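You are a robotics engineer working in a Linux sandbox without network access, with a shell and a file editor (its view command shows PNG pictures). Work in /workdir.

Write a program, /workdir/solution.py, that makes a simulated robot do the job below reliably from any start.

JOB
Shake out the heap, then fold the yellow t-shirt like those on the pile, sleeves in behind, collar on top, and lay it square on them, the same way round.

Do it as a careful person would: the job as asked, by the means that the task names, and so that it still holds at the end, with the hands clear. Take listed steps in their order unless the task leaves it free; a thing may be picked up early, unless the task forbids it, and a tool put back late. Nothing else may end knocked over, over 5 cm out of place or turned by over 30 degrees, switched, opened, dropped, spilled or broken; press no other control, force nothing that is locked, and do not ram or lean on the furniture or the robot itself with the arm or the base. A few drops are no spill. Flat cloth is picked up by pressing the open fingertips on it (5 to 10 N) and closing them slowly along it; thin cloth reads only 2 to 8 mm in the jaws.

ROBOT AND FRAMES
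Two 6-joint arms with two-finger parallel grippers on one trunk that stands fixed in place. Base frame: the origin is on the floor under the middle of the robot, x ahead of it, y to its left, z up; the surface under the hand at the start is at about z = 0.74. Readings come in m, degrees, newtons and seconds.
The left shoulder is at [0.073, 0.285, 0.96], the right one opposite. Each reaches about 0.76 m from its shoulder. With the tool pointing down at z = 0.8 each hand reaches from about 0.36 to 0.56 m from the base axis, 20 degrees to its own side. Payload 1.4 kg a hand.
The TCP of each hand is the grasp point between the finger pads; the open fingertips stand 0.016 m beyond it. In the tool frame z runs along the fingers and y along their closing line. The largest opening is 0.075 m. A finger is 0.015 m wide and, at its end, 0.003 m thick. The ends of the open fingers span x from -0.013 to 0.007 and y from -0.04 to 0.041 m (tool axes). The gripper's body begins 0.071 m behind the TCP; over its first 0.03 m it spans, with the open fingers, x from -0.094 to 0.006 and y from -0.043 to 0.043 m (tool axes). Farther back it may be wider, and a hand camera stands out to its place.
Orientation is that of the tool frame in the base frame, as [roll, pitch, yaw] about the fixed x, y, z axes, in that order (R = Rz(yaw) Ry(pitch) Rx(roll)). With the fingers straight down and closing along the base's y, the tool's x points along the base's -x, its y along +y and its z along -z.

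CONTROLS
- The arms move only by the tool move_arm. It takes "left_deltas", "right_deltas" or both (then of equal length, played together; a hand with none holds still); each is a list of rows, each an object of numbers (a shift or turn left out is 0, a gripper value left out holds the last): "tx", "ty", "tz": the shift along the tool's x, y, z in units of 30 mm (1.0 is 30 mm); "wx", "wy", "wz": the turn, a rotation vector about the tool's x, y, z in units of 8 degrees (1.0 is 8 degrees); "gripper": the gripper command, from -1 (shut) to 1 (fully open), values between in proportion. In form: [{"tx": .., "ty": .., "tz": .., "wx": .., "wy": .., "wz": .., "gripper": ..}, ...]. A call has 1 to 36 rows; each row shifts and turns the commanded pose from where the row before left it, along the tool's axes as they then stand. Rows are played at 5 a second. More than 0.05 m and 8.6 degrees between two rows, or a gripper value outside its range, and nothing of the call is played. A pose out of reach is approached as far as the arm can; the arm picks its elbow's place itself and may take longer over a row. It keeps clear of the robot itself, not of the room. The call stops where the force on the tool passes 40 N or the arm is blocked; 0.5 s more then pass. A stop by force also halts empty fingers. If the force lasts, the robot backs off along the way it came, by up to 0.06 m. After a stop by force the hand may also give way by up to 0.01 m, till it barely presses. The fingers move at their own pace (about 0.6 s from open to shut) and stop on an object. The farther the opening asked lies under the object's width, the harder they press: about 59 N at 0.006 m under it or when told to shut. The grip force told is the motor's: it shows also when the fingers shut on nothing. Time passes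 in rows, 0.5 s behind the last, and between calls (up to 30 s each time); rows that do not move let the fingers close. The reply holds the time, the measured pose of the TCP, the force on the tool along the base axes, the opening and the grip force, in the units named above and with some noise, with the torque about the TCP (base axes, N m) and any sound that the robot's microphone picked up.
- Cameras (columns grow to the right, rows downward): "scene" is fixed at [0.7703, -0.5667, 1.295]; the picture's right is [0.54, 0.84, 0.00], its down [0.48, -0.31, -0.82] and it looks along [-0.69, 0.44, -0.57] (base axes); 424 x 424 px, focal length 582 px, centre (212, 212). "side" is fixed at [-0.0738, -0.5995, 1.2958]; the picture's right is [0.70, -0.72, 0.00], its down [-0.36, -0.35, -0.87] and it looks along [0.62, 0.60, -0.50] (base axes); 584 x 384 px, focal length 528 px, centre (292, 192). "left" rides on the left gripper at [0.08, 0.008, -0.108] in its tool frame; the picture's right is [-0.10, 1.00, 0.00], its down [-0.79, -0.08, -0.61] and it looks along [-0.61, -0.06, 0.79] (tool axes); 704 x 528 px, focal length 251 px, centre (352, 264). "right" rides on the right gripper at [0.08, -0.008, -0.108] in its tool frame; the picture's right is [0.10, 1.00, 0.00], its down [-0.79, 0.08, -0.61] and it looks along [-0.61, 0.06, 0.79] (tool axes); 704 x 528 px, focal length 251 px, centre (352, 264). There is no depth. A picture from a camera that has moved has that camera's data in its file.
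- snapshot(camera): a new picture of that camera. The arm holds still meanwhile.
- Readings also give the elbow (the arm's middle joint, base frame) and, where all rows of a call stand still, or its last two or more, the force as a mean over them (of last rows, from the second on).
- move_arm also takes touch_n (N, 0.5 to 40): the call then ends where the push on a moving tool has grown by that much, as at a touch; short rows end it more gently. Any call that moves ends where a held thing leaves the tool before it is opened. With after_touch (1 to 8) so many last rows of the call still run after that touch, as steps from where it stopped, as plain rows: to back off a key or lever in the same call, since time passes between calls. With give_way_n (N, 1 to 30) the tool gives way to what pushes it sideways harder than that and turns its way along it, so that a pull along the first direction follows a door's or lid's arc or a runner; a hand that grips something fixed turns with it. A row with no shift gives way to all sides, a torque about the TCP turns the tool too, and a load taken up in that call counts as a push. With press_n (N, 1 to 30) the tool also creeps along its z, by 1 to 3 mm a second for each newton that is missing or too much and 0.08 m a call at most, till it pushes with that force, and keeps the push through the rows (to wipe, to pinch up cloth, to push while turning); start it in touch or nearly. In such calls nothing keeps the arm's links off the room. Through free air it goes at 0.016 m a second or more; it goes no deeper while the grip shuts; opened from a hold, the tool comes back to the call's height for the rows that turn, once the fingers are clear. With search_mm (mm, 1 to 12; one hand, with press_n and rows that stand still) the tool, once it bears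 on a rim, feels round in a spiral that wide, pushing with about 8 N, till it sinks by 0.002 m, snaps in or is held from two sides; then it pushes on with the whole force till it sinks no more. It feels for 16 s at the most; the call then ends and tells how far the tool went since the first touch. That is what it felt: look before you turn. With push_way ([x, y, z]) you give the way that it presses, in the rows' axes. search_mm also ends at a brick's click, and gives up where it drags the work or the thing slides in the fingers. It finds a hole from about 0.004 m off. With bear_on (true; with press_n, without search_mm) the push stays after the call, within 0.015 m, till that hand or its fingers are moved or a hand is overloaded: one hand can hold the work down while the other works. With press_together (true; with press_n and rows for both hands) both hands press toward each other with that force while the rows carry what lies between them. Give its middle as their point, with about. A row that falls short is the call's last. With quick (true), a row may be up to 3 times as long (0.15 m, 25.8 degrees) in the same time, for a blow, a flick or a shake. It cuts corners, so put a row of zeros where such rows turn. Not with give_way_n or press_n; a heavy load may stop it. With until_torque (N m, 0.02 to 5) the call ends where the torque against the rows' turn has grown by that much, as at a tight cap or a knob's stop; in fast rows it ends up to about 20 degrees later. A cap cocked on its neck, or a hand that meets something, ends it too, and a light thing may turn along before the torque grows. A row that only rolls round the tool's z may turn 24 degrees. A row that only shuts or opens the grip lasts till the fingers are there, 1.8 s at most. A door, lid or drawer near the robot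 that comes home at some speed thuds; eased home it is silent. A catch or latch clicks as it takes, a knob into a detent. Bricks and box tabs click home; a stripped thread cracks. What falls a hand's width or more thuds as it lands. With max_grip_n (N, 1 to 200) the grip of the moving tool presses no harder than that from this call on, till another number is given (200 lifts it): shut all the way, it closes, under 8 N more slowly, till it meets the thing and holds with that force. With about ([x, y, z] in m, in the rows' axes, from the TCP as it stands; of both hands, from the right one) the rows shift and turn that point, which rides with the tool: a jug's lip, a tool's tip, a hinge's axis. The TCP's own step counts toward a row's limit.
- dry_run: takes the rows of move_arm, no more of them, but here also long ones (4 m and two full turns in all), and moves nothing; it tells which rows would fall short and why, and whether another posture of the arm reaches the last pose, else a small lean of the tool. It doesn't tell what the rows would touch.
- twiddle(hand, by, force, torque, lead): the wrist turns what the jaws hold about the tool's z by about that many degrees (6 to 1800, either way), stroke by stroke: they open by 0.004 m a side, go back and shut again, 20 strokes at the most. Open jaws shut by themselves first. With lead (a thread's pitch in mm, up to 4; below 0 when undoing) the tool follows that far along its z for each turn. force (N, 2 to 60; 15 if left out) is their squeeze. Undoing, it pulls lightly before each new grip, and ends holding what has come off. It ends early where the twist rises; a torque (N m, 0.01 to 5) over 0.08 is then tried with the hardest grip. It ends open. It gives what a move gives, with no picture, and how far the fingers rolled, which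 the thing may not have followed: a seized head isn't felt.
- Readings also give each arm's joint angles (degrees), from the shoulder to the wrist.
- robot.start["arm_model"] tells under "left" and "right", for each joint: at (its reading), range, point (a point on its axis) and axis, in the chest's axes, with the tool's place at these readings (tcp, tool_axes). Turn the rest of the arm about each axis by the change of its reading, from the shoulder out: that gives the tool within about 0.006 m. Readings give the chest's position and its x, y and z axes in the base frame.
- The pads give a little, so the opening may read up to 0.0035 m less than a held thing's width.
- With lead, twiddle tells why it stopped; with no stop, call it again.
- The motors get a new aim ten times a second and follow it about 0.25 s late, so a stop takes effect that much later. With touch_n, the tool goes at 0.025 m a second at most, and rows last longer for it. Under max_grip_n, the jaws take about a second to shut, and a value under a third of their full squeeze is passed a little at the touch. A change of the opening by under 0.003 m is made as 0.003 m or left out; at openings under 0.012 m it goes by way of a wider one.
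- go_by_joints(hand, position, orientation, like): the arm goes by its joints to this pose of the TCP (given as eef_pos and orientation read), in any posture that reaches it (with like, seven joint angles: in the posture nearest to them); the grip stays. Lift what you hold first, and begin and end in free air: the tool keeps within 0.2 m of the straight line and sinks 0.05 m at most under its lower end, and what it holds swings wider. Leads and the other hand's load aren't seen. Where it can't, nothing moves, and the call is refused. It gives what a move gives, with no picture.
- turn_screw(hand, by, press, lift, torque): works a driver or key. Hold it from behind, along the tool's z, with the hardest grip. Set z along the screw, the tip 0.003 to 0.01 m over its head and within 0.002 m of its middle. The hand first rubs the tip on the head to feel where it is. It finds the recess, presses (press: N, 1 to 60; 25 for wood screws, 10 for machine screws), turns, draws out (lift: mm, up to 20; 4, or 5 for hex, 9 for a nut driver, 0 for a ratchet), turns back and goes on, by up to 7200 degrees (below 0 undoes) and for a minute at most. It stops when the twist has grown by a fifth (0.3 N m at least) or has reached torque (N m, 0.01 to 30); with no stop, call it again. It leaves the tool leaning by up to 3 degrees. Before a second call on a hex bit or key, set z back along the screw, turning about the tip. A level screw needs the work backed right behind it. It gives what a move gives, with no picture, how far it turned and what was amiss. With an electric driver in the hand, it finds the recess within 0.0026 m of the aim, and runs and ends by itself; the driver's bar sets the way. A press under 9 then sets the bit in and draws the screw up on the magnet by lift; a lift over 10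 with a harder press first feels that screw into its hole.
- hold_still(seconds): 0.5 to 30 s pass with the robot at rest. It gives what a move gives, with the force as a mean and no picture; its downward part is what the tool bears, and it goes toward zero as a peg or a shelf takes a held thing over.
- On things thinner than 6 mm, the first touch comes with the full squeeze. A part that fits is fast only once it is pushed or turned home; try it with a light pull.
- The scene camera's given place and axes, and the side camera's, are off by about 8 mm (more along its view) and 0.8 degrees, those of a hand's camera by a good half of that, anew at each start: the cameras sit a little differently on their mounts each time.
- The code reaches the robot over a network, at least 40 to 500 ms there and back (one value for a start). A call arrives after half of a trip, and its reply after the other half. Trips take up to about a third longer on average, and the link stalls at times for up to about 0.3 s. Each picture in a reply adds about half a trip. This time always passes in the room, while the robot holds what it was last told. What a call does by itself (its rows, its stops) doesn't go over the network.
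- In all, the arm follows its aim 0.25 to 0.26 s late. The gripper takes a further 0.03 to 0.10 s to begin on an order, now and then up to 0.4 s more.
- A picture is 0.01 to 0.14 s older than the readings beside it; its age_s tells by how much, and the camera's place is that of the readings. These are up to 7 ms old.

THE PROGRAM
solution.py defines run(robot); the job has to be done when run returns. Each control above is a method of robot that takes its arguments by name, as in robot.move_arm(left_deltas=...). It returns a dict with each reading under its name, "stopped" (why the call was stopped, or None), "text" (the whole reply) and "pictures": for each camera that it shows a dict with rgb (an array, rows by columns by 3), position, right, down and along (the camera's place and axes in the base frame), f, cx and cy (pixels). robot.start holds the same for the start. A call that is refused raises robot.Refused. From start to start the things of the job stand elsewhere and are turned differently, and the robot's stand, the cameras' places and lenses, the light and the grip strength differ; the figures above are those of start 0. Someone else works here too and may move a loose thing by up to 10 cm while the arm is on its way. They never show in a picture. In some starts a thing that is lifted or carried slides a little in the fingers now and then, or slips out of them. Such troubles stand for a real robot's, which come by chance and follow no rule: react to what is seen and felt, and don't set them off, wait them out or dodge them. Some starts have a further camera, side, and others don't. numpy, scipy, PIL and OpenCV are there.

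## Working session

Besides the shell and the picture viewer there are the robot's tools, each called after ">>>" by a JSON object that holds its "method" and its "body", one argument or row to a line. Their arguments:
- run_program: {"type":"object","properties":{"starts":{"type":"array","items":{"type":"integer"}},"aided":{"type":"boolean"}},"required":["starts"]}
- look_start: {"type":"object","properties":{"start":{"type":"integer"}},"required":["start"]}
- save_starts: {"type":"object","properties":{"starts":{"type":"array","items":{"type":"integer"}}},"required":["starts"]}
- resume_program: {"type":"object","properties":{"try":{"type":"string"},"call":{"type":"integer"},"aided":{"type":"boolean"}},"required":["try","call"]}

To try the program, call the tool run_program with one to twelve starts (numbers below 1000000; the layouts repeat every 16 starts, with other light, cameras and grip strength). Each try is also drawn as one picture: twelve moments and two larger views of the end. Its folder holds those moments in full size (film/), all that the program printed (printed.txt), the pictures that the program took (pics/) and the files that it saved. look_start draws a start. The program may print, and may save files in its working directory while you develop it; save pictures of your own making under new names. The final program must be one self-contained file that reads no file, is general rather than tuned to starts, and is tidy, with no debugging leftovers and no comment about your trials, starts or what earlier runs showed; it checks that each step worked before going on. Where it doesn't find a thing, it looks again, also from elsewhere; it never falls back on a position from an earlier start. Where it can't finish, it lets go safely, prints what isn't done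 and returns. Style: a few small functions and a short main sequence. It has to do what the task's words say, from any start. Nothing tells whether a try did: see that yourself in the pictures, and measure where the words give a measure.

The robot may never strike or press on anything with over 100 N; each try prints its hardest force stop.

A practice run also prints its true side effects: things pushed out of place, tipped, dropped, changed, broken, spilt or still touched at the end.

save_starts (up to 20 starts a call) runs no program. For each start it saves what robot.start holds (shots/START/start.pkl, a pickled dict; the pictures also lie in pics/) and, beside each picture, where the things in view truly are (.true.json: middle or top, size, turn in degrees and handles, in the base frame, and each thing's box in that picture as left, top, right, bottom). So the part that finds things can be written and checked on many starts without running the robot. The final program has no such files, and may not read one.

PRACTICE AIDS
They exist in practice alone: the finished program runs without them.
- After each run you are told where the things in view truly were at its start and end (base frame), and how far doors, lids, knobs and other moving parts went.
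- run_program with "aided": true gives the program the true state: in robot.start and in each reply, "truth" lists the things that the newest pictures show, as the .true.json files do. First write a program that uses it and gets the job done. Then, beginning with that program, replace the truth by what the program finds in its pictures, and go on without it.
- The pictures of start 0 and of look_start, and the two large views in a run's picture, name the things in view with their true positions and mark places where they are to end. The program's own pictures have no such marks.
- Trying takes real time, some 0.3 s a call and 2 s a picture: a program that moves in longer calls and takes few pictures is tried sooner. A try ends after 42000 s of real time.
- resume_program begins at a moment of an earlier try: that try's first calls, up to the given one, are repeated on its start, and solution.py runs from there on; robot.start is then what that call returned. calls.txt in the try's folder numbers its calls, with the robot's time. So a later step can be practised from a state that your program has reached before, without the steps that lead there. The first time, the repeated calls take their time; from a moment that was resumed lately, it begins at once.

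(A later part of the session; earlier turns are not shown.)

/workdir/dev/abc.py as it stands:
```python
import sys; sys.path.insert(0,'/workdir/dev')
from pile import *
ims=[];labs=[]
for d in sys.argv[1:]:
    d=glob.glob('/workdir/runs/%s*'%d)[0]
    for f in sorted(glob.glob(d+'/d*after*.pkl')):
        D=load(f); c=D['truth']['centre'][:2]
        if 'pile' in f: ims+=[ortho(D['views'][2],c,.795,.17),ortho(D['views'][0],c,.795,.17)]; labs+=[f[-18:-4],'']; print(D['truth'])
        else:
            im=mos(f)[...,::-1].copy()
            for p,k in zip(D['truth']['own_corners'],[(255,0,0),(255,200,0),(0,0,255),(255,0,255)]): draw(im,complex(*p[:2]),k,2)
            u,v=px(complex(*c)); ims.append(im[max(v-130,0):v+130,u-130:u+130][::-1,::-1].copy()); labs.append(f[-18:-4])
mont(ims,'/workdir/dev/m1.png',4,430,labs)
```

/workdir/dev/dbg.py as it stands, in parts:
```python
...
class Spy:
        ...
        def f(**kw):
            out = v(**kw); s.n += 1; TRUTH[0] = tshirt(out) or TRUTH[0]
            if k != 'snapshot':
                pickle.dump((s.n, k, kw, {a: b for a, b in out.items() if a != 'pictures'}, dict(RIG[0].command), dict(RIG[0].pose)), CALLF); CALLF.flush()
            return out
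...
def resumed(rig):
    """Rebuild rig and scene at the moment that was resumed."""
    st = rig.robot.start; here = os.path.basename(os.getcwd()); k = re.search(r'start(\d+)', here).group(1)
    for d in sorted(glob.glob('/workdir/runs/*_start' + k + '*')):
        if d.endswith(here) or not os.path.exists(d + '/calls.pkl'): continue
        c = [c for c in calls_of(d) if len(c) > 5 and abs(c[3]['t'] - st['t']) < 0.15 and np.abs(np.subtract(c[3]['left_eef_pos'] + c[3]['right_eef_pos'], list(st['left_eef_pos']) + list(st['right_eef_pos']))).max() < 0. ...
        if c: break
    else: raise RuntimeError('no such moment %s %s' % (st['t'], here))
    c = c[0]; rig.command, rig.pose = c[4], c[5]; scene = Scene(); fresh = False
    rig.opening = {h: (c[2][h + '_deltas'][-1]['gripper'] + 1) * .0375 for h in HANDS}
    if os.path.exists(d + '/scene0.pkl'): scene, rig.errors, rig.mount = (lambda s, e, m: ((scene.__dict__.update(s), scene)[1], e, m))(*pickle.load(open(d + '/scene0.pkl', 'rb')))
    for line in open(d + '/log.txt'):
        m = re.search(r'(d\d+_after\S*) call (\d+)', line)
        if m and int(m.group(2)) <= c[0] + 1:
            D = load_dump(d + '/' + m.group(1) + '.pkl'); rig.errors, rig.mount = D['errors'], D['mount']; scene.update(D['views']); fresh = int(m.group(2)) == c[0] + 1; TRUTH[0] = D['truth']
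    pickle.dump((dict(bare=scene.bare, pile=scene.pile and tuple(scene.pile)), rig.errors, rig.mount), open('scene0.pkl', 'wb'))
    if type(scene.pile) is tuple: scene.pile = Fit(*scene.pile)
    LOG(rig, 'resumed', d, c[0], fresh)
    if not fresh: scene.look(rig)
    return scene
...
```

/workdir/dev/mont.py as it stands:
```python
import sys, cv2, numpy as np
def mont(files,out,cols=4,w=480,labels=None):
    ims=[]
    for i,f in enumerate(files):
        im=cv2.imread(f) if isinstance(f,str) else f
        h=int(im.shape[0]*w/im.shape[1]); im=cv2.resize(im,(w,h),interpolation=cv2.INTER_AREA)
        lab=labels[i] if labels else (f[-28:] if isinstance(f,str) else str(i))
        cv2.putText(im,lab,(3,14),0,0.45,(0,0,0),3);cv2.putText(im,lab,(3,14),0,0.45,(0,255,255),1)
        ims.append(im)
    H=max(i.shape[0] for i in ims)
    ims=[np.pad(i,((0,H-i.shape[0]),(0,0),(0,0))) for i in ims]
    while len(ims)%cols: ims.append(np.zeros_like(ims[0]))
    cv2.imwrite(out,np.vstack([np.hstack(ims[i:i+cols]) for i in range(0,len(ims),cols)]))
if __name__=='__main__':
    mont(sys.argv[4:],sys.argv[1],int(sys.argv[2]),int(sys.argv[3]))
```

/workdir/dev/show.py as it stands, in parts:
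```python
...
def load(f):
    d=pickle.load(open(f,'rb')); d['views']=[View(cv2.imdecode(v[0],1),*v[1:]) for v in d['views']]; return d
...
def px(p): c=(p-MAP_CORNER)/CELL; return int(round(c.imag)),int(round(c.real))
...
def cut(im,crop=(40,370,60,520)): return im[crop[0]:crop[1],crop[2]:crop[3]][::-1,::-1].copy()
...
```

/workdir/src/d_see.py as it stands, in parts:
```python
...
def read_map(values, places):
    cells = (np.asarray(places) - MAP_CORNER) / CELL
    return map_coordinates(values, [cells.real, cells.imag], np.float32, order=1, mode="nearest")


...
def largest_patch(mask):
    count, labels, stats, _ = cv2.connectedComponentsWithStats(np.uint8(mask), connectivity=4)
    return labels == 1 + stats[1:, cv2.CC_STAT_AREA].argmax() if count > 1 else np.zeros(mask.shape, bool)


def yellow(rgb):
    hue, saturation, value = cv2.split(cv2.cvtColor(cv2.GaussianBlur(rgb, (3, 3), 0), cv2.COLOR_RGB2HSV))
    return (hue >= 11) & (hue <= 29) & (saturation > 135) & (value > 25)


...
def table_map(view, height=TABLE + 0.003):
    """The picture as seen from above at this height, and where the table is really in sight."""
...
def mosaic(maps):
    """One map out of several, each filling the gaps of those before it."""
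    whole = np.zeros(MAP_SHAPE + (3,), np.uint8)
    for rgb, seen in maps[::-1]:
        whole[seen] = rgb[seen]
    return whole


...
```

View /workdir/dev/m1.png

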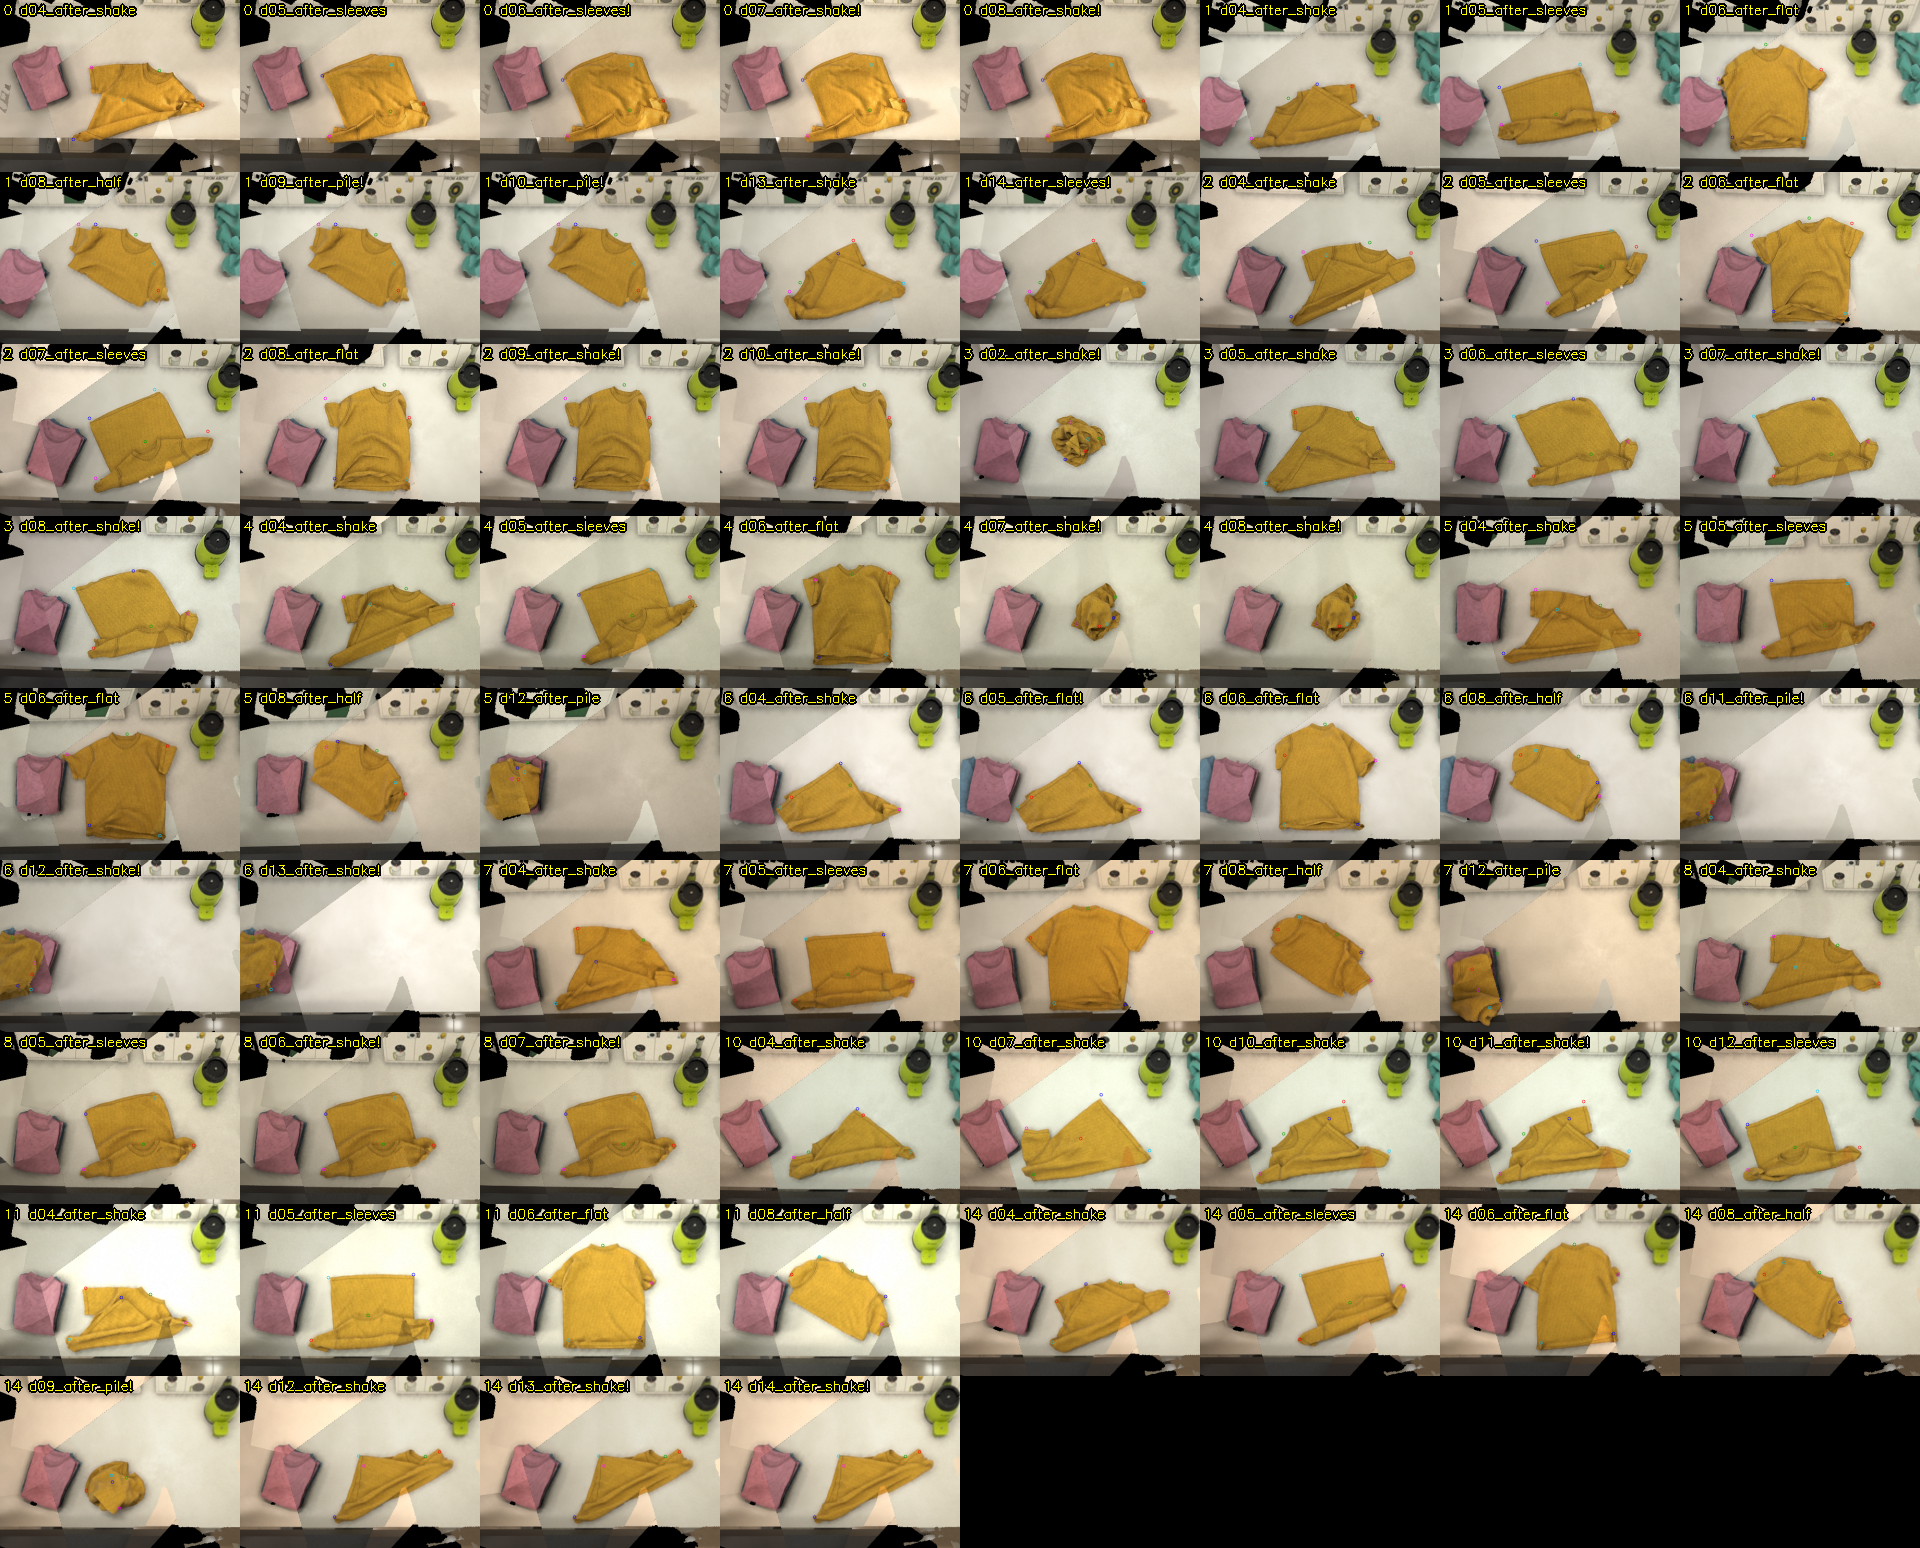

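```bash
cd /workdir && awk '/def stretch/,/^def take/' runs/009_start5/solution.py; awk '/^def spread_place/,/^def fold_in_half|^def fold_half|^def half/' runs/009_start5/solution.py | head -90
```

```text
    def stretch(self, most):
        """Part the hands until the cloth between them is taut."""
        while self.span < most:
            self.span += 0.025
            self.move(self.step(self.middle, self.way, self.height))
            pull = flat(np.subtract(self.rig.reading["right_wrist_force"], self.rig.reading["left_wrist_force"])) / 2
            reached = abs(flat(self.rig.true_tool("left")[0] - self.rig.true_tool("right")[0]))
            LOG(self.rig, 'stretch', round(self.span, 3), round(reached, 3), round((pull / self.way).imag, 1))
            if (pull / self.way).imag > 3:
                self.span = reached - 0.003
                self.move(self.step(self.middle, self.way, self.height))
                return

    def lay(self, place, depth, drag=0.02):
        """Draw the hanging cloth down onto the table, so that it trails behind the hands, and let go."""
        self.move(*self.steps(place.at(depth + drag), place.way, TABLE + depth + 0.03))
        self.move(*self.steps(place.at(max(drag, 0)), place.way, TABLE + 0.03 - min(drag, 0), 20, 0.2),
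                  self.step(place.origin, place.way, TABLE + 0.012, 20, 0.1))
        let_go(self.rig, self.scene, HANDS)


def take(rig, scene, left, right, closing=None, turning=1):
def spread_place(scene):
    return best_place(scene, [0.25j, -0.25j, 0.32 - 0.17j, 0.32 + 0.17j], 0.29, 0.44, 0.29 + 0.12j, 10)


def spread(hold, place):
    hold.stretch(0.6)
    shake(hold.rig, HANDS)
    hold.lay(place, 0.31, -0.03)


def shake_out(rig, scene):
    """Hang the shirt from a corner, take its lowest point twice over, and spread it between the hands."""
    place = spread_place(scene)
    y = place.origin.imag + 0.17
    thin = 1 - cv2.blur(np.float32(scene.shirt), (41, 41)) - 20 * scene.crowding
    rig.move({"left": [0.27, y + 0.1, 1.0, 5, 0, 30]})
    pinch(rig, scene, {"right": corner(scene.shirt, lambda points: read_map(thin, points))})
    rig.move({"right": [0.37, y - 0.1, 1.41, 80, 0, 0], "speed": 0.4}, quick=True)
    shake(rig, ["right"])
    rig.move({"right": [0.36, y, TABLE + 0.52, 60, 0, 0]},
             {"right": [0.34, y - 0.33, TABLE + 0.2, 30, 0, 0], "left": [0.27, y + 0.04, 0.985, 5, 0, 30]})
    pinch(rig, scene, {"left": trailing_end(rig, "left", 1j)})
    rig.move({"right_opening": 0.075, "rows": 1}, {"right": [0.25, -0.58, 1.0, 10, 0, 0], **raised({"left": rig.pose["left"]}, 0.15)})
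    rig.move({"left": [0.32, -0.2, 1.41, 85, 0, 0], "speed": 0.4}, quick=True)
    shake(rig, ["left"])
    rig.move({"left": [0.32, -0.3, TABLE + 0.53, 75, 0, 0]}, {"left": [0.34, -0.02, TABLE + 0.27, 45, 0, 0]},
             {"right": [0.26, -0.36, 0.985, 5, 0, 0]})
    ways = pinch(rig, scene, {"right": trailing_end(rig, "right", -1j)})
    hold = Hold(rig, scene, {**ways, "left": unit(flat(rig.true_tool("left")[1][:, 1]))})
    hold.span = 0.38
    hold.move(raised({"right": rig.pose["right"]}, 0.1), hold.step(place.at(0.17), place.way, TABLE + 0.46))
    spread(hold, place)


def on_cloth(scene, place):
    inner = MAP[cv2.erode(np.uint8(scene.shirt), disc(0.022)) > 0]
    return inner[abs(inner - place).argmin()]


def spread_by_sleeves(rig, scene, top, side):
    """With one sleeve and the collar lying flat, take that sleeve's end and the other shoulder."""
    cuff = np.linspace(SLEEVE_END, CUFF_END, 6) - 0.005 - 0.016j
    cuff = top.at(cuff.real + 1j * side * cuff.imag)
    far = np.maximum(abs(cuff - flat(SHOULDER["left" if side * top.way.real > 0 else "right"])), 0.595)
    ends = [cuff[far.argmin()], top.at(SHOULDER_END.real - 0.015 - 1j * side * SHOULDER_END.imag)]
    left, right = sorted((on_cloth(scene, end) for end in ends), key=lambda end: -(end / towards(20)).imag)
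    place = spread_place(scene)
    hold = take(rig, scene, left, right)
    hold.lift(place.at(0.17), place.way, TABLE + 0.5)
    spread(hold, place)


def lay_flat(rig, scene, hem):
    """Take both corners of the hem and lay the shirt out with its collar away from the robot."""
    inside = HEM_END + 0.008 - 0.017j
    left, right = sorted(hem.at(np.array([inside, inside.conjugate()])), key=lambda end: -(end / towards(20)).imag)
    shape = [0.155j, -0.155j, 0.22 - 0.17j, 0.3 - 0.245j, 0.43 - 0.19j, 0.43 + 0.19j, 0.3 + 0.245j, 0.22 + 0.17j]
    place = best_place(scene, shape, 0.43, 0.285, 0.2 + 0.135j, 5)
    hold = take(rig, scene, left, right, left - right)
    hold.span += 0.008
    hold.lift(place.at(0.2), place.way, TABLE + 0.56)
    shake(rig, HANDS)
    hold.lay(place, 0.41)


def fold_in_half(rig, scene, shirt):
```

```bash
cd /workdir && python3 dev/abc.py 016 023 2>&1 | cut -c1-400; cat dev/pile.py
```

```text
{'name': 'yellow t-shirt', 'centre': [0.339, 0.094, 0.793], 'corners': [[0.228, 0.017, 0.802], [0.409, -0.032, 0.805], [0.453, 0.173, 0.759], [0.262, 0.197, 0.792]], 'top_z': 0.816, 'own_corners': [[0.421, 0.01, 0.794], [0.442, 0.17, 0.757], [0.401, 0.106, 0.791], [0.377, 0.108, 0.796]], 'lies_open': 0.3, 'neck': [0.438, 0.072, 0.787]}
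{'name': 'yellow t-shirt', 'centre': [0.365, 0.065, 0.799], 'corners': [[0.266, -0.01, 0.799], [0.423, -0.042, 0.789], [0.463, 0.15, 0.796], [0.283, 0.172, 0.799]], 'top_z': 0.83, 'own_corners': [[0.442, 0.065, 0.788], [0.43, 0.019, 0.789], [0.393, 0.04, 0.804], [0.439, 0.059, 0.806]], 'lies_open': 0.29, 'neck': [0.481, 0.047, 0.784]}
import sys; sys.path.insert(0,'/workdir/dev')
from show import *
def crop(v,c,z=.79,r=.19,n=480):
    P=(np.array([*c,z])-v.place)@v.axes; u=v.f*P[:2]/P[2]+v.centre; h=v.f*r/P[2]
    M=np.array([[2*h/n,0,u[0]-h],[0,2*h/n,u[1]-h]]); return cv2.warpAffine(v.rgb,M,(n,n),flags=cv2.WARP_INVERSE_MAP|cv2.INTER_CUBIC)[...,::-1].copy()
def ortho(v,c,z,r=.19,n=480):
    X,Y=np.meshgrid(np.linspace(c[0]+r,c[0]-r,n),np.linspace(c[1]+r,c[1]-r,n),indexing='ij'); P=(np.dstack([X,Y,0*X+z])-v.place)@v.axes
    return cv2.remap(v.rgb,np.float32(v.f*P[...,:2]/P[...,2:]+v.centre),None,cv2.INTER_CUBIC)[...,::-1].copy()
if __name__=='__main__':
    ims=[]
    for f in sys.argv[1:]:
        d=load(f); t=d['truth']; print(t); c=t['centre'][:2]
        ims+=[ortho(v,c,.795) for v in d['views']]
    mont(ims,'/workdir/dev/m1.png',3,480)
```

View /workdir/dev/m1.png

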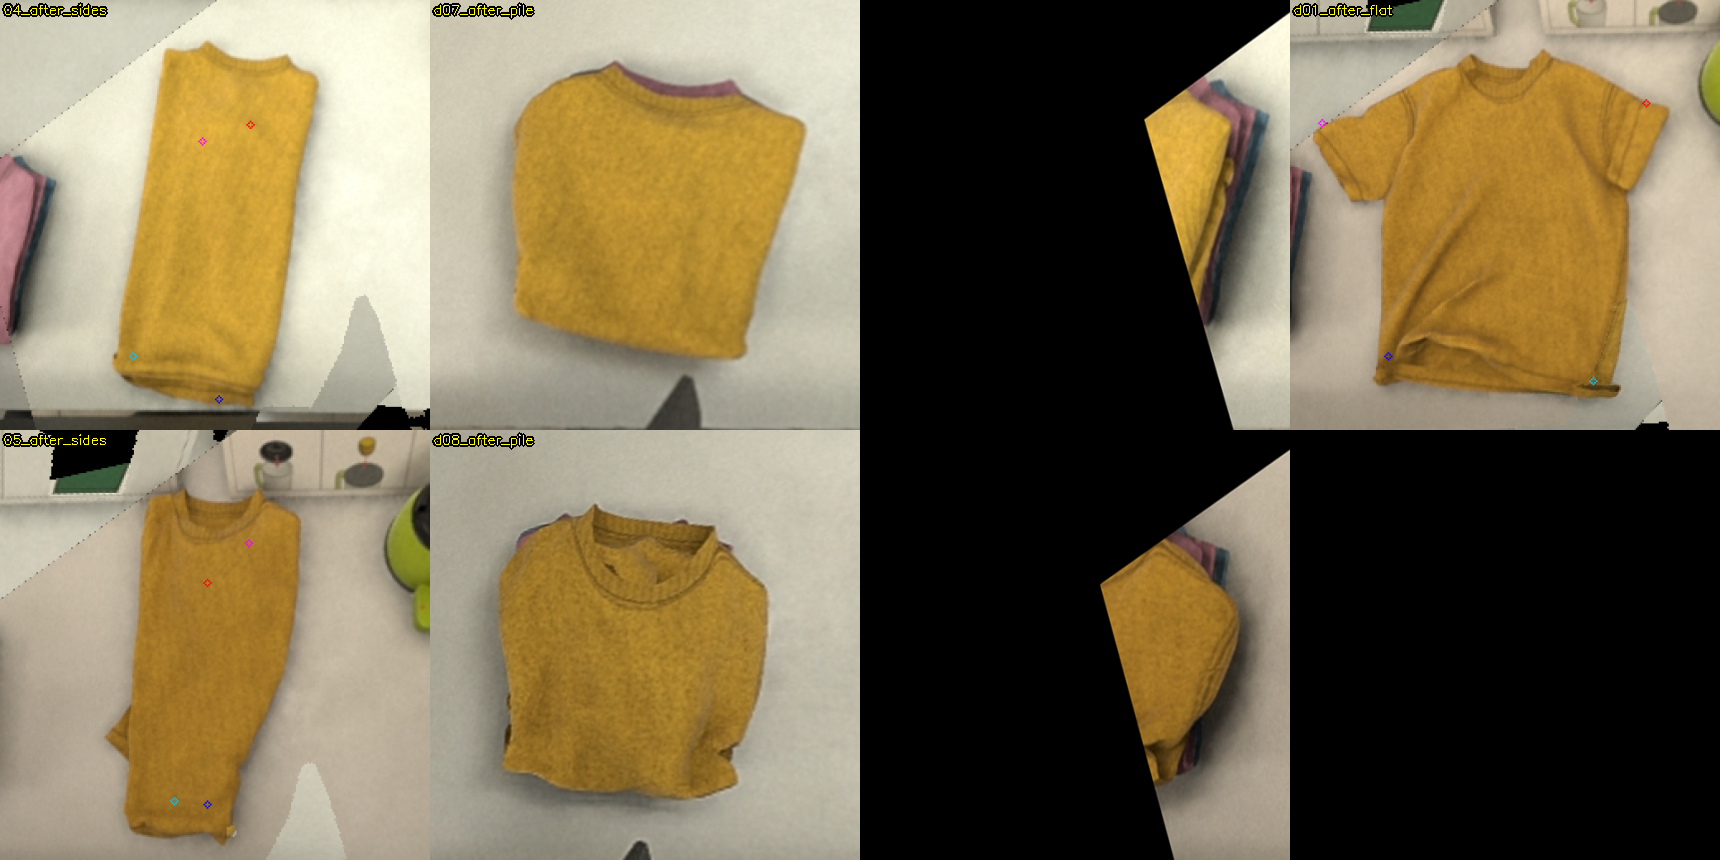

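```bash
cd /workdir && grep -B1 -E "shut .*0\.0\)|shut .*0\.000" runs/011_start*/log.txt | cut -c1-230; cat > dev/hull.py <<'E'
import sys; sys.path.insert(0,'/workdir/dev')
from show import *
ims=[];labs=[]
for a in sys.argv[1:]:
    f,*p=a.split(','); f=glob.glob('/workdir/runs/'+f+'*.pkl')[0]; D=load(f); maps=[table_map(v) for v in D['views']]
    im=mosaic(maps[1:]+maps[:1])[...,::-1].copy(); im=cv2.resize(im,None,fx=2,fy=2)
    for (rgb,seen),c in zip(maps,[(0,0,255),(255,0,0),(0,160,0)]):
        cs=cv2.findContours(np.uint8(largest_patch(yellow(rgb)&seen)),cv2.RETR_EXTERNAL,cv2.CHAIN_APPROX_NONE)[0]; cv2.drawContours(im,[k*2 for k in cs],-1,c,1)
    for q in p: cv2.circle(im,tuple(2*k for k in px(complex(q))),4,(0,0,0),-1)
    ims.append(cut(im,(120,700,220,920))); labs.append(f[18:-4])
mont(ims,'/workdir/dev/m1.png',3,600,labs)
E
```

```text
runs/011_start10/log.txt-  53.4    63 pressed {'right': ((4.8), 3.3, [0.444, -0.191, 0.74, 0.0, 0.0, 0.0])}
runs/011_start10/log.txt:  56.8    95 shut [('right', 0.0)]
--
runs/011_start11/log.txt- 201.8  2114 pressed {'right': ((6.9), 5.7, [0.375, -0.145, 0.74, 0.0, 0.0, -0.0])}
runs/011_start11/log.txt: 203.8  2157 shut [('right', 0.0)]
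--
runs/011_start2/log.txt- 167.8  1821 pressed {'left': ((15.3), 5.1, [0.394, -0.129, 0.74, 11.55, 4.699, 18.11]), 'right': ((4.8), 3.5, [0.476, -0.418, 0.74, 0.0, 0.0, 72.485])}
runs/011_start2/log.txt: 170.7  1883 shut [('left', 0.0), ('right', 0.0038)]
--
runs/011_start2/log.txt- 195.9  1963 pressed {'left': ((16.1), 2.9, [0.4, -0.137, 0.74, 13.615, 6.373, 21.089]), 'right': ((5.7), 2.5, [0.473, -0.416, 0.74, 0.0, 0.0, 71.226])}
runs/011_start2/log.txt: 198.9  2038 shut [('left', 0.0008), ('right', 0.0036)]
--
runs/011_start2/log.txt- 239.2  2349 pressed {'right': ((9.4), 5.3, [0.327, -0.132, 0.74, 0.0, 0.0, -0.0])}
runs/011_start2/log.txt: 241.4  2397 shut [('right', 0.0)]
--
runs/011_start3/log.txt- 270.5  2944 pressed {'left': ((14.9), 7.9, [0.304, -0.278, 0.74, 30.985, 0.0, 0.0])}
runs/011_start3/log.txt: 272.7  2975 shut [('left', 0.0)]
--
runs/011_start7/log.txt-  82.7   814 pressed {'right': ((7.9), 8.0, [0.332, -0.257, 0.74, 0.0, 0.0, 0.0])}
runs/011_start7/log.txt:  85.3   880 shut [('right', 0.0)]
--
runs/011_start7/log.txt- 118.0  1131 pressed {'right': ((2.7), -0.2, [0.346, -0.183, 0.74, 0.0, 0.0, 0.0])}
runs/011_start7/log.txt: 121.4  1200 shut [('right', 0.0007)]
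--
runs/011_start7/log.txt- 148.7  1298 pressed {'right': ((5.9), 5.9, [0.279, -0.163, 0.74, 0.0, 0.0, -0.0])}
runs/011_start7/log.txt: 151.7  1363 shut [('right', 0.0)]
```

```bash
cd /workdir && ls runs/011_start7 runs/011_start11 runs/011_start2 runs/011_start3 | tr '\n' ' '; python3 dev/hull.py 011_start10/d01,0.444-0.191j '011_start11/d06,0.375-0.145j' 011_start2/d07,0.327-0.132j 011_start7/d03,0.332-0.257j 011_start7/d04,0.346-0.183j 011_start7/d05,0.279-0.163j 011_start2/d05,0.394-0.129j 011_start3/d09,0.304-0.278j 023_start5/d01
```

```text
runs/011_start11: calls.pkl calls.txt d01_after_None.pkl d02_tip.pkl d03_tip.pkl d04_after_shake.pkl d05_after_sleeves.pkl d06_after_flat!.pkl d07_after_shake!.pkl d08_tip.pkl d09_tip.pkl d10_after_shake.pkl d11_tip.pkl d12_tip.pkl d13_after_shake.pkl d14_after_sleeves.pkl film.png log.txt printed.txt solution.py  runs/011_start2: calls.pkl calls.txt d01_after_None.pkl d02_tip.pkl d03_tip.pkl d04_after_shake.pkl d05_after_sleeves.pkl d06_after_flat!.pkl d07_after_flat!.pkl d08_after_shake!.pkl d09_tip.pkl d10_tip.pkl d11_after_shake.pkl d12_after_flat.pkl d13_after_flat.pkl film.png log.txt printed.txt solution.py  runs/011_start3: calls.pkl calls.txt d01_after_None.pkl d02_after_shake!.pkl d03_tip.pkl d04_tip.pkl d05_after_shake.pkl d06_tip.pkl d07_tip.pkl d08_after_shake!.pkl d09_tip.pkl d10_after_shake!.pkl d11_tip.pkl d12_tip.pkl d13_after_shake.pkl d14_tip.pkl d15_tip.pkl d16_after_shake!.pkl film.png log.txt printed.txt solution.py  runs/011_start7: calls.pkl calls.txt d01_after_None.pkl d02_tip.pkl d03_tip.pkl d04_after_shake!.pkl d05_after_shake!.pkl film.png log.txt printed.txt solution.py 
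```

View /workdir/dev/m1.png

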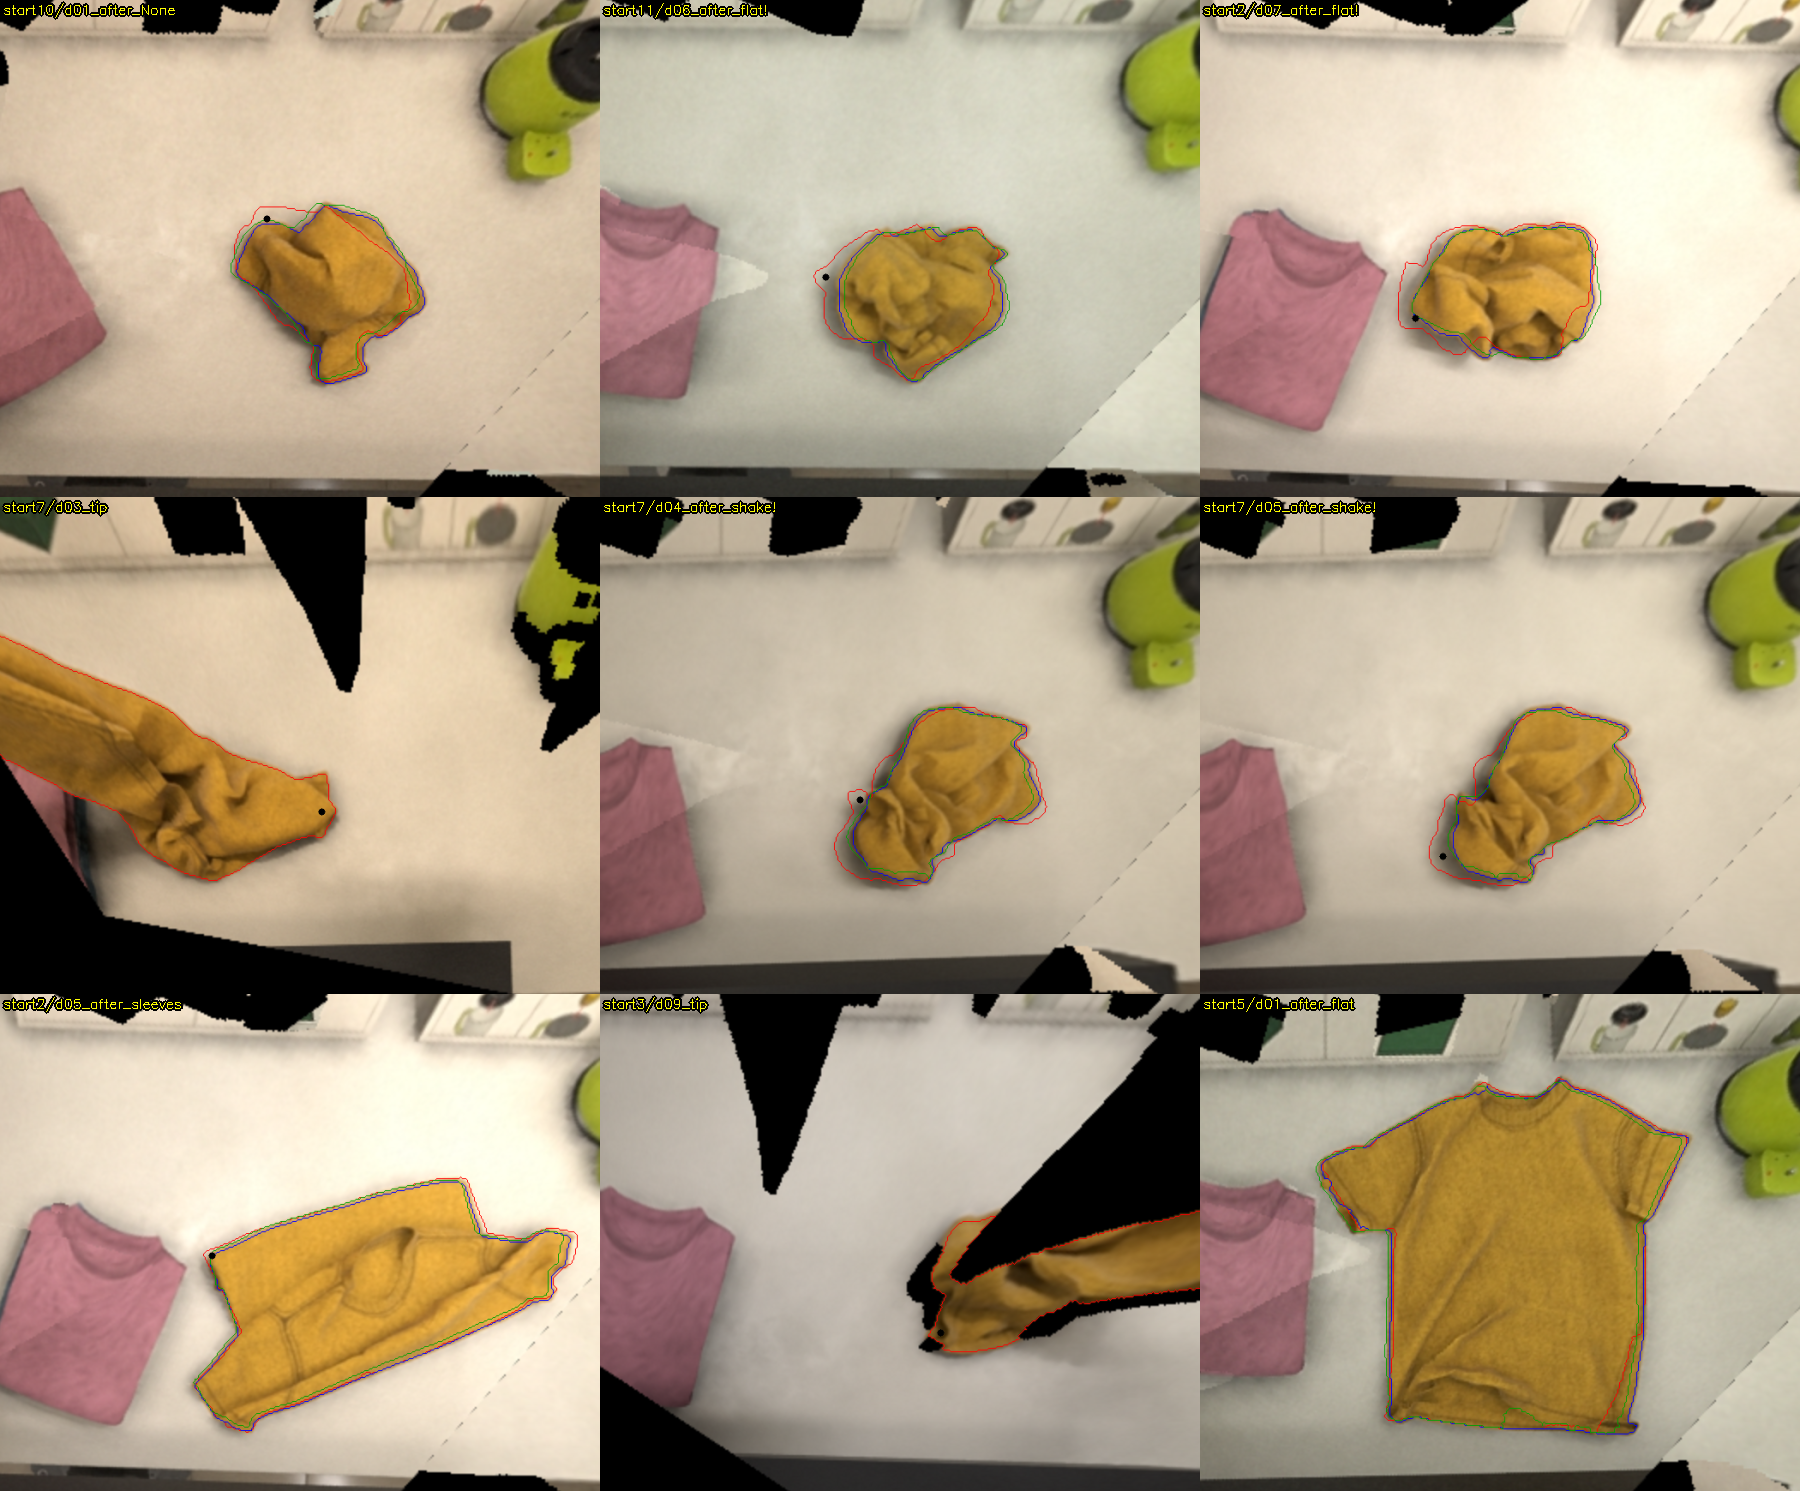

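```bash
cd /workdir && cat > dev/acc.py <<'E'
import sys; sys.path.insert(0,'/workdir/dev')
from show import *
def edge(mask,inside,way):
    line=inside+way*np.arange(0,.2,.0005); return line[np.argmax(read_map(np.float32(mask),line)<.5)]
R=[]
for f in sorted(sum((glob.glob('/workdir/runs/%s_*/d*after_s*s.pkl'%r) for r in sys.argv[1:]),[])):
    D=load(f); t=D['truth']; a,b=[complex(*p[:2]) for p in t['own_corners'][:2]]
    if abs(a-b)<.295 or 'sides' in f: continue
    if a.imag<b.imag: a,b=b,a
    u=(a-b)/abs(a-b); n=u/1j; out=[]
    for v in D['views']:
        rgb,seen=table_map(v); m=largest_patch(yellow(rgb)&seen)
        for c,s in ((a,u),(b,-u)):
            out+=[((edge(m,c-.025*n-.015*s,n)-c)/n).real,((edge(m,c-.015*n-.025*s,s)-c)/s).real]
    R.append(out); print(f[14:-18],'%.3f'%abs(a-b),[p[2] for p in t['own_corners'][:2]],np.round(np.array(out).reshape(3,4)*1e3).astype(int).tolist())
R=np.array(R)*1e3; print(np.median(R,0).round(1)); print(R.std(0).round(1))
E
python3 dev/acc.py 009 011
```

```text
009_start1/d05 0.322 [0.742, 0.747] [[-10, -6, -11, -2], [-25, -18, -16, -21], [-12, -2, -12, -2]]
009_start10/d12 0.297 [0.742, 0.743] [[-4, 9, -16, -25], [-22, -25, -16, -25], [-3, 9, -11, -8]]
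009_start11/d05 0.325 [0.742, 0.742] [[0, -7, -4, 1], [-6, -3, -7, -5], [-2, 1, -6, -9]]
009_start14/d05 0.324 [0.748, 0.743] [[0, -3, -3, -1], [1, 2, 2, -9], [1, 3, 3, -9]]
009_start7/d05 0.299 [0.742, 0.742] [[5, 1, 9, 4], [5, 4, 7, 4], [3, 12, 9, -6]]
011_start11/d05 0.301 [0.742, 0.747] [[-3, 1, 15, 12], [-7, -1, 9, 26], [-5, 1, 11, 28]]
011_start11/d14 0.314 [0.751, 0.759] [[4, -2, -4, -7], [-1, -5, -8, -6], [2, -5, -4, -7]]
[-0.5 -2.  -3.5 -1.5 -6.  -3.5 -7.5 -5.5 -2.   0.5 -3.5 -6.5]
[ 4.7  5.   9.8 10.6 10.5 10.1  9.5 15.5  4.7  5.4  8.6 12.3]
```

```bash
cd /workdir && python3 - <<'E'
s=open('dev/hull.py').read()
s=s.replace("    for q in p:","    for q in D['truth']['own_corners']: cv2.circle(im,tuple(2*k for k in px(complex(*q[:2]))),3,(255,0,255),-1)\n    for q in p:")
s=s.replace("labs.append(f[18:-4])","labs.append(f[18:-4]); print(f[14:-4],D['errors'])")
open('dev/hull.py','w').write(s)
E
python3 dev/hull.py 009_start1/d05 009_start10/d12 009_start11/d05 009_start2/d07 011_start2/d11 011_start6/d04; grep -h pressed runs/011_start{1,2,10}/log.txt | cut -c1-170
```

```text
009_start1/d05_after_sleeves {'left': array([ 0.094,  0.097,  0.571,  0.311, -2.542, -0.695, -0.003, -0.008, -0.002, -0.38 ,  0.133,  0.102]), 'right': array([ 0.016,  0.571,  0.347,  1.55 , -0.869,  2.497,  0.003,  0.001, -0.002,  0.498,  0.006, -0.05 ])}
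009_start10/d12_after_sleeves {'left': array([-1.276, -0.353,  0.409,  1.109,  1.104, -1.521, -0.003,  0.004, -0.001,  0.046,  0.245, -0.032]), 'right': array([-1.072,  0.605,  0.039,  3.912,  0.922, -0.628,  0.006, -0.001, -0.01 ,  0.608, -0.296,  0.014])}
009_start11/d05_after_sleeves {'left': array([-1.006, -0.343,  0.189, -1.882,  0.386, -2.504, -0.   , -0.004, -0.003, -0.19 ,  0.271,  0.085]), 'right': array([-0.671,  0.483,  0.219, -0.942,  0.663,  3.15 ,  0.002,  0.001, -0.004,  0.138, -0.063, -0.06 ])}
009_start2/d07_after_sleeves {'left': array([-1.592,  0.147,  0.01 , -2.28 , -1.709, -1.739, -0.001,  0.   ,  0.007,  0.071, -0.472,  0.022]), 'right': array([-1.788,  0.736,  0.765,  2.688, -0.914, -1.183,  0.005, -0.001, -0.006,  0.073,  0.053,  0.025])}
011_start2/d11_after_shake {'left': array([-1.629,  0.156, -0.033, -2.199, -1.88 , -1.878, -0.002, -0.001,  0.008, -0.081, -0.439,  0.032]), 'right': array([-2.357,  0.654,  0.764,  2.721, -0.719, -1.057,  0.004, -0.002, -0.003,  0.121,  0.158,  0.031])}
011_start6/d04_after_shake {'left': array([ 0.699,  0.541,  0.007, -1.083, -2.335,  1.56 , -0.003,  0.004,  0.004,  0.227, -0.05 , -0.07 ]), 'right': array([-1.023,  0.761,  0.335, -0.949,  2.316, -1.256,  0.   ,  0.004, -0.002,  0.192, -0.004, -0.031])}
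  45.5    94 pressed {'right': ((8.9), 2.7, [0.403, -0.151, 0.74, 0.0, 0.0, 0.0])}
  60.7   411 pressed {'left': ((12.0), 6.6, [0.337, -0.077, 0.74, 0.0, 0.0, -0.0])}
  78.3   828 pressed {'right': ((10.4), 12.1, [0.295, -0.237, 0.74, 0.0, 0.0, 0.0])}
 125.7  1279 pressed {'right': ((10.2), 6.8, [0.351, -0.05, 0.74, 0.0, 0.0, 0.0])}
 141.5  1564 pressed {'left': ((15.8), 6.3, [0.297, -0.101, 0.74, 0.0, 0.0, -0.0])}
 159.3  1899 pressed {'right': ((9.3), 10.9, [0.311, -0.231, 0.74, 0.0, 0.0, 0.0])}
  43.7    85 pressed {'right': ((4.9), 2.6, [0.437, -0.335, 0.74, 0.0, 0.0, 0.0])}
  59.9   464 pressed {'left': ((13.9), 3.1, [0.343, -0.195, 0.74, 17.78, -0.0, -0.0])}
  77.5   834 pressed {'right': ((6.5), 7.2, [0.335, -0.308, 0.74, 0.0, 0.0, 0.0])}
 122.7  1287 pressed {'left': ((13.0), 6.1, [0.376, -0.15, 0.74, 13.335, 0.326, -2.881]), 'right': ((9.2), 3.2, [0.384, -0.502, 0.74, 0.0, 0.0, 0.0])}
 167.8  1821 pressed {'left': ((15.3), 5.1, [0.394, -0.129, 0.74, 11.55, 4.699, 18.11]), 'right': ((4.8), 3.5, [0.476, -0.418, 0.74, 0.0, 0.0, 72.485])}
 195.9  1963 pressed {'left': ((16.1), 2.9, [0.4, -0.137, 0.74, 13.615, 6.373, 21.089]), 'right': ((5.7), 2.5, [0.473, -0.416, 0.74, 0.0, 0.0, 71.226])}
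 239.2  2349 pressed {'right': ((9.4), 5.3, [0.327, -0.132, 0.74, 0.0, 0.0, -0.0])}
 267.9  2480 pressed {'right': ((8.1), 7.4, [0.295, -0.141, 0.74, 0.0, 0.0, 0.0])}
 283.8  2770 pressed {'left': ((15.0), 1.6, [0.353, -0.251, 0.74, 30.041, 0.0, 0.0])}
 300.7  3025 pressed {'right': ((8.9), 5.9, [0.344, -0.276, 0.74, 0.0, 0.0, 0.0])}
 349.6  3515 pressed {'left': ((13.4), 0.7, [0.428, -0.163, 0.74, 21.905, 9.155, 21.653]), 'right': ((5.7), 0.5, [0.513, -0.435, 0.74, 0.0, 0.0, 75.171])}
 389.8  3829 pressed {'left': ((13.5), 5.4, [0.195, -0.105, 0.74, -15.658, -7.536, 21.467]), 'right': ((12.7), 8.8, [0.187, -0.397, 0.74, -20.615, -0.381, 0.958])}
  53.4    63 pressed {'right': ((4.8), 3.3, [0.444, -0.191, 0.74, 0.0, 0.0, 0.0])}
  84.5   190 pressed {'right': ((9.3), 4.9, [0.424, -0.175, 0.74, 0.0, 0.0, 0.0])}
 101.9   546 pressed {'left': ((9.8), 2.5, [0.277, -0.259, 0.74, 24.407, -0.0, -0.0])}
 121.8  1068 pressed {'right': ((8.6), 6.9, [0.338, -0.151, 0.74, 0.0, 0.0, -0.0])}
 173.7  1756 pressed {'right': ((12.3), 7.5, [0.213, -0.067, 0.74, -4.414, 0.761, 13.637])}
 191.7  2114 pressed {'left': ((12.2), 2.0, [0.321, -0.262, 0.74, 29.062, 0.0, 0.0])}
 210.5  2391 pressed {'right': ((9.9), 10.7, [0.256, -0.229, 0.74, -6.645, -0.083, 0.748])}
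 260.8  2890 pressed {'left': ((9.2), 1.2, [0.474, -0.126, 0.74, 23.176, -0.0, -0.0]), 'right': ((10.6), 6.7, [0.334, -0.46, 0.74, 0.0, 0.0, -0.0])}
 313.5  3244 pressed {'right': ((11.0), 8.7, [0.203, -0.091, 0.74, -17.048, 0.469, -1.418])}
 330.4  3492 pressed {'left': ((8.2), 7.8, [0.292, -0.096, 0.74, 0.0, 0.0, 0.0])}
 350.0  3784 pressed {'right': ((9.0), 10.1, [0.358, -0.193, 0.74, 0.0, 0.0, 0.0])}
 401.5  4258 pressed {'right': ((12.3), 3.9, [0.205, -0.077, 0.74, -14.814, -0.629, 2.851])}
```

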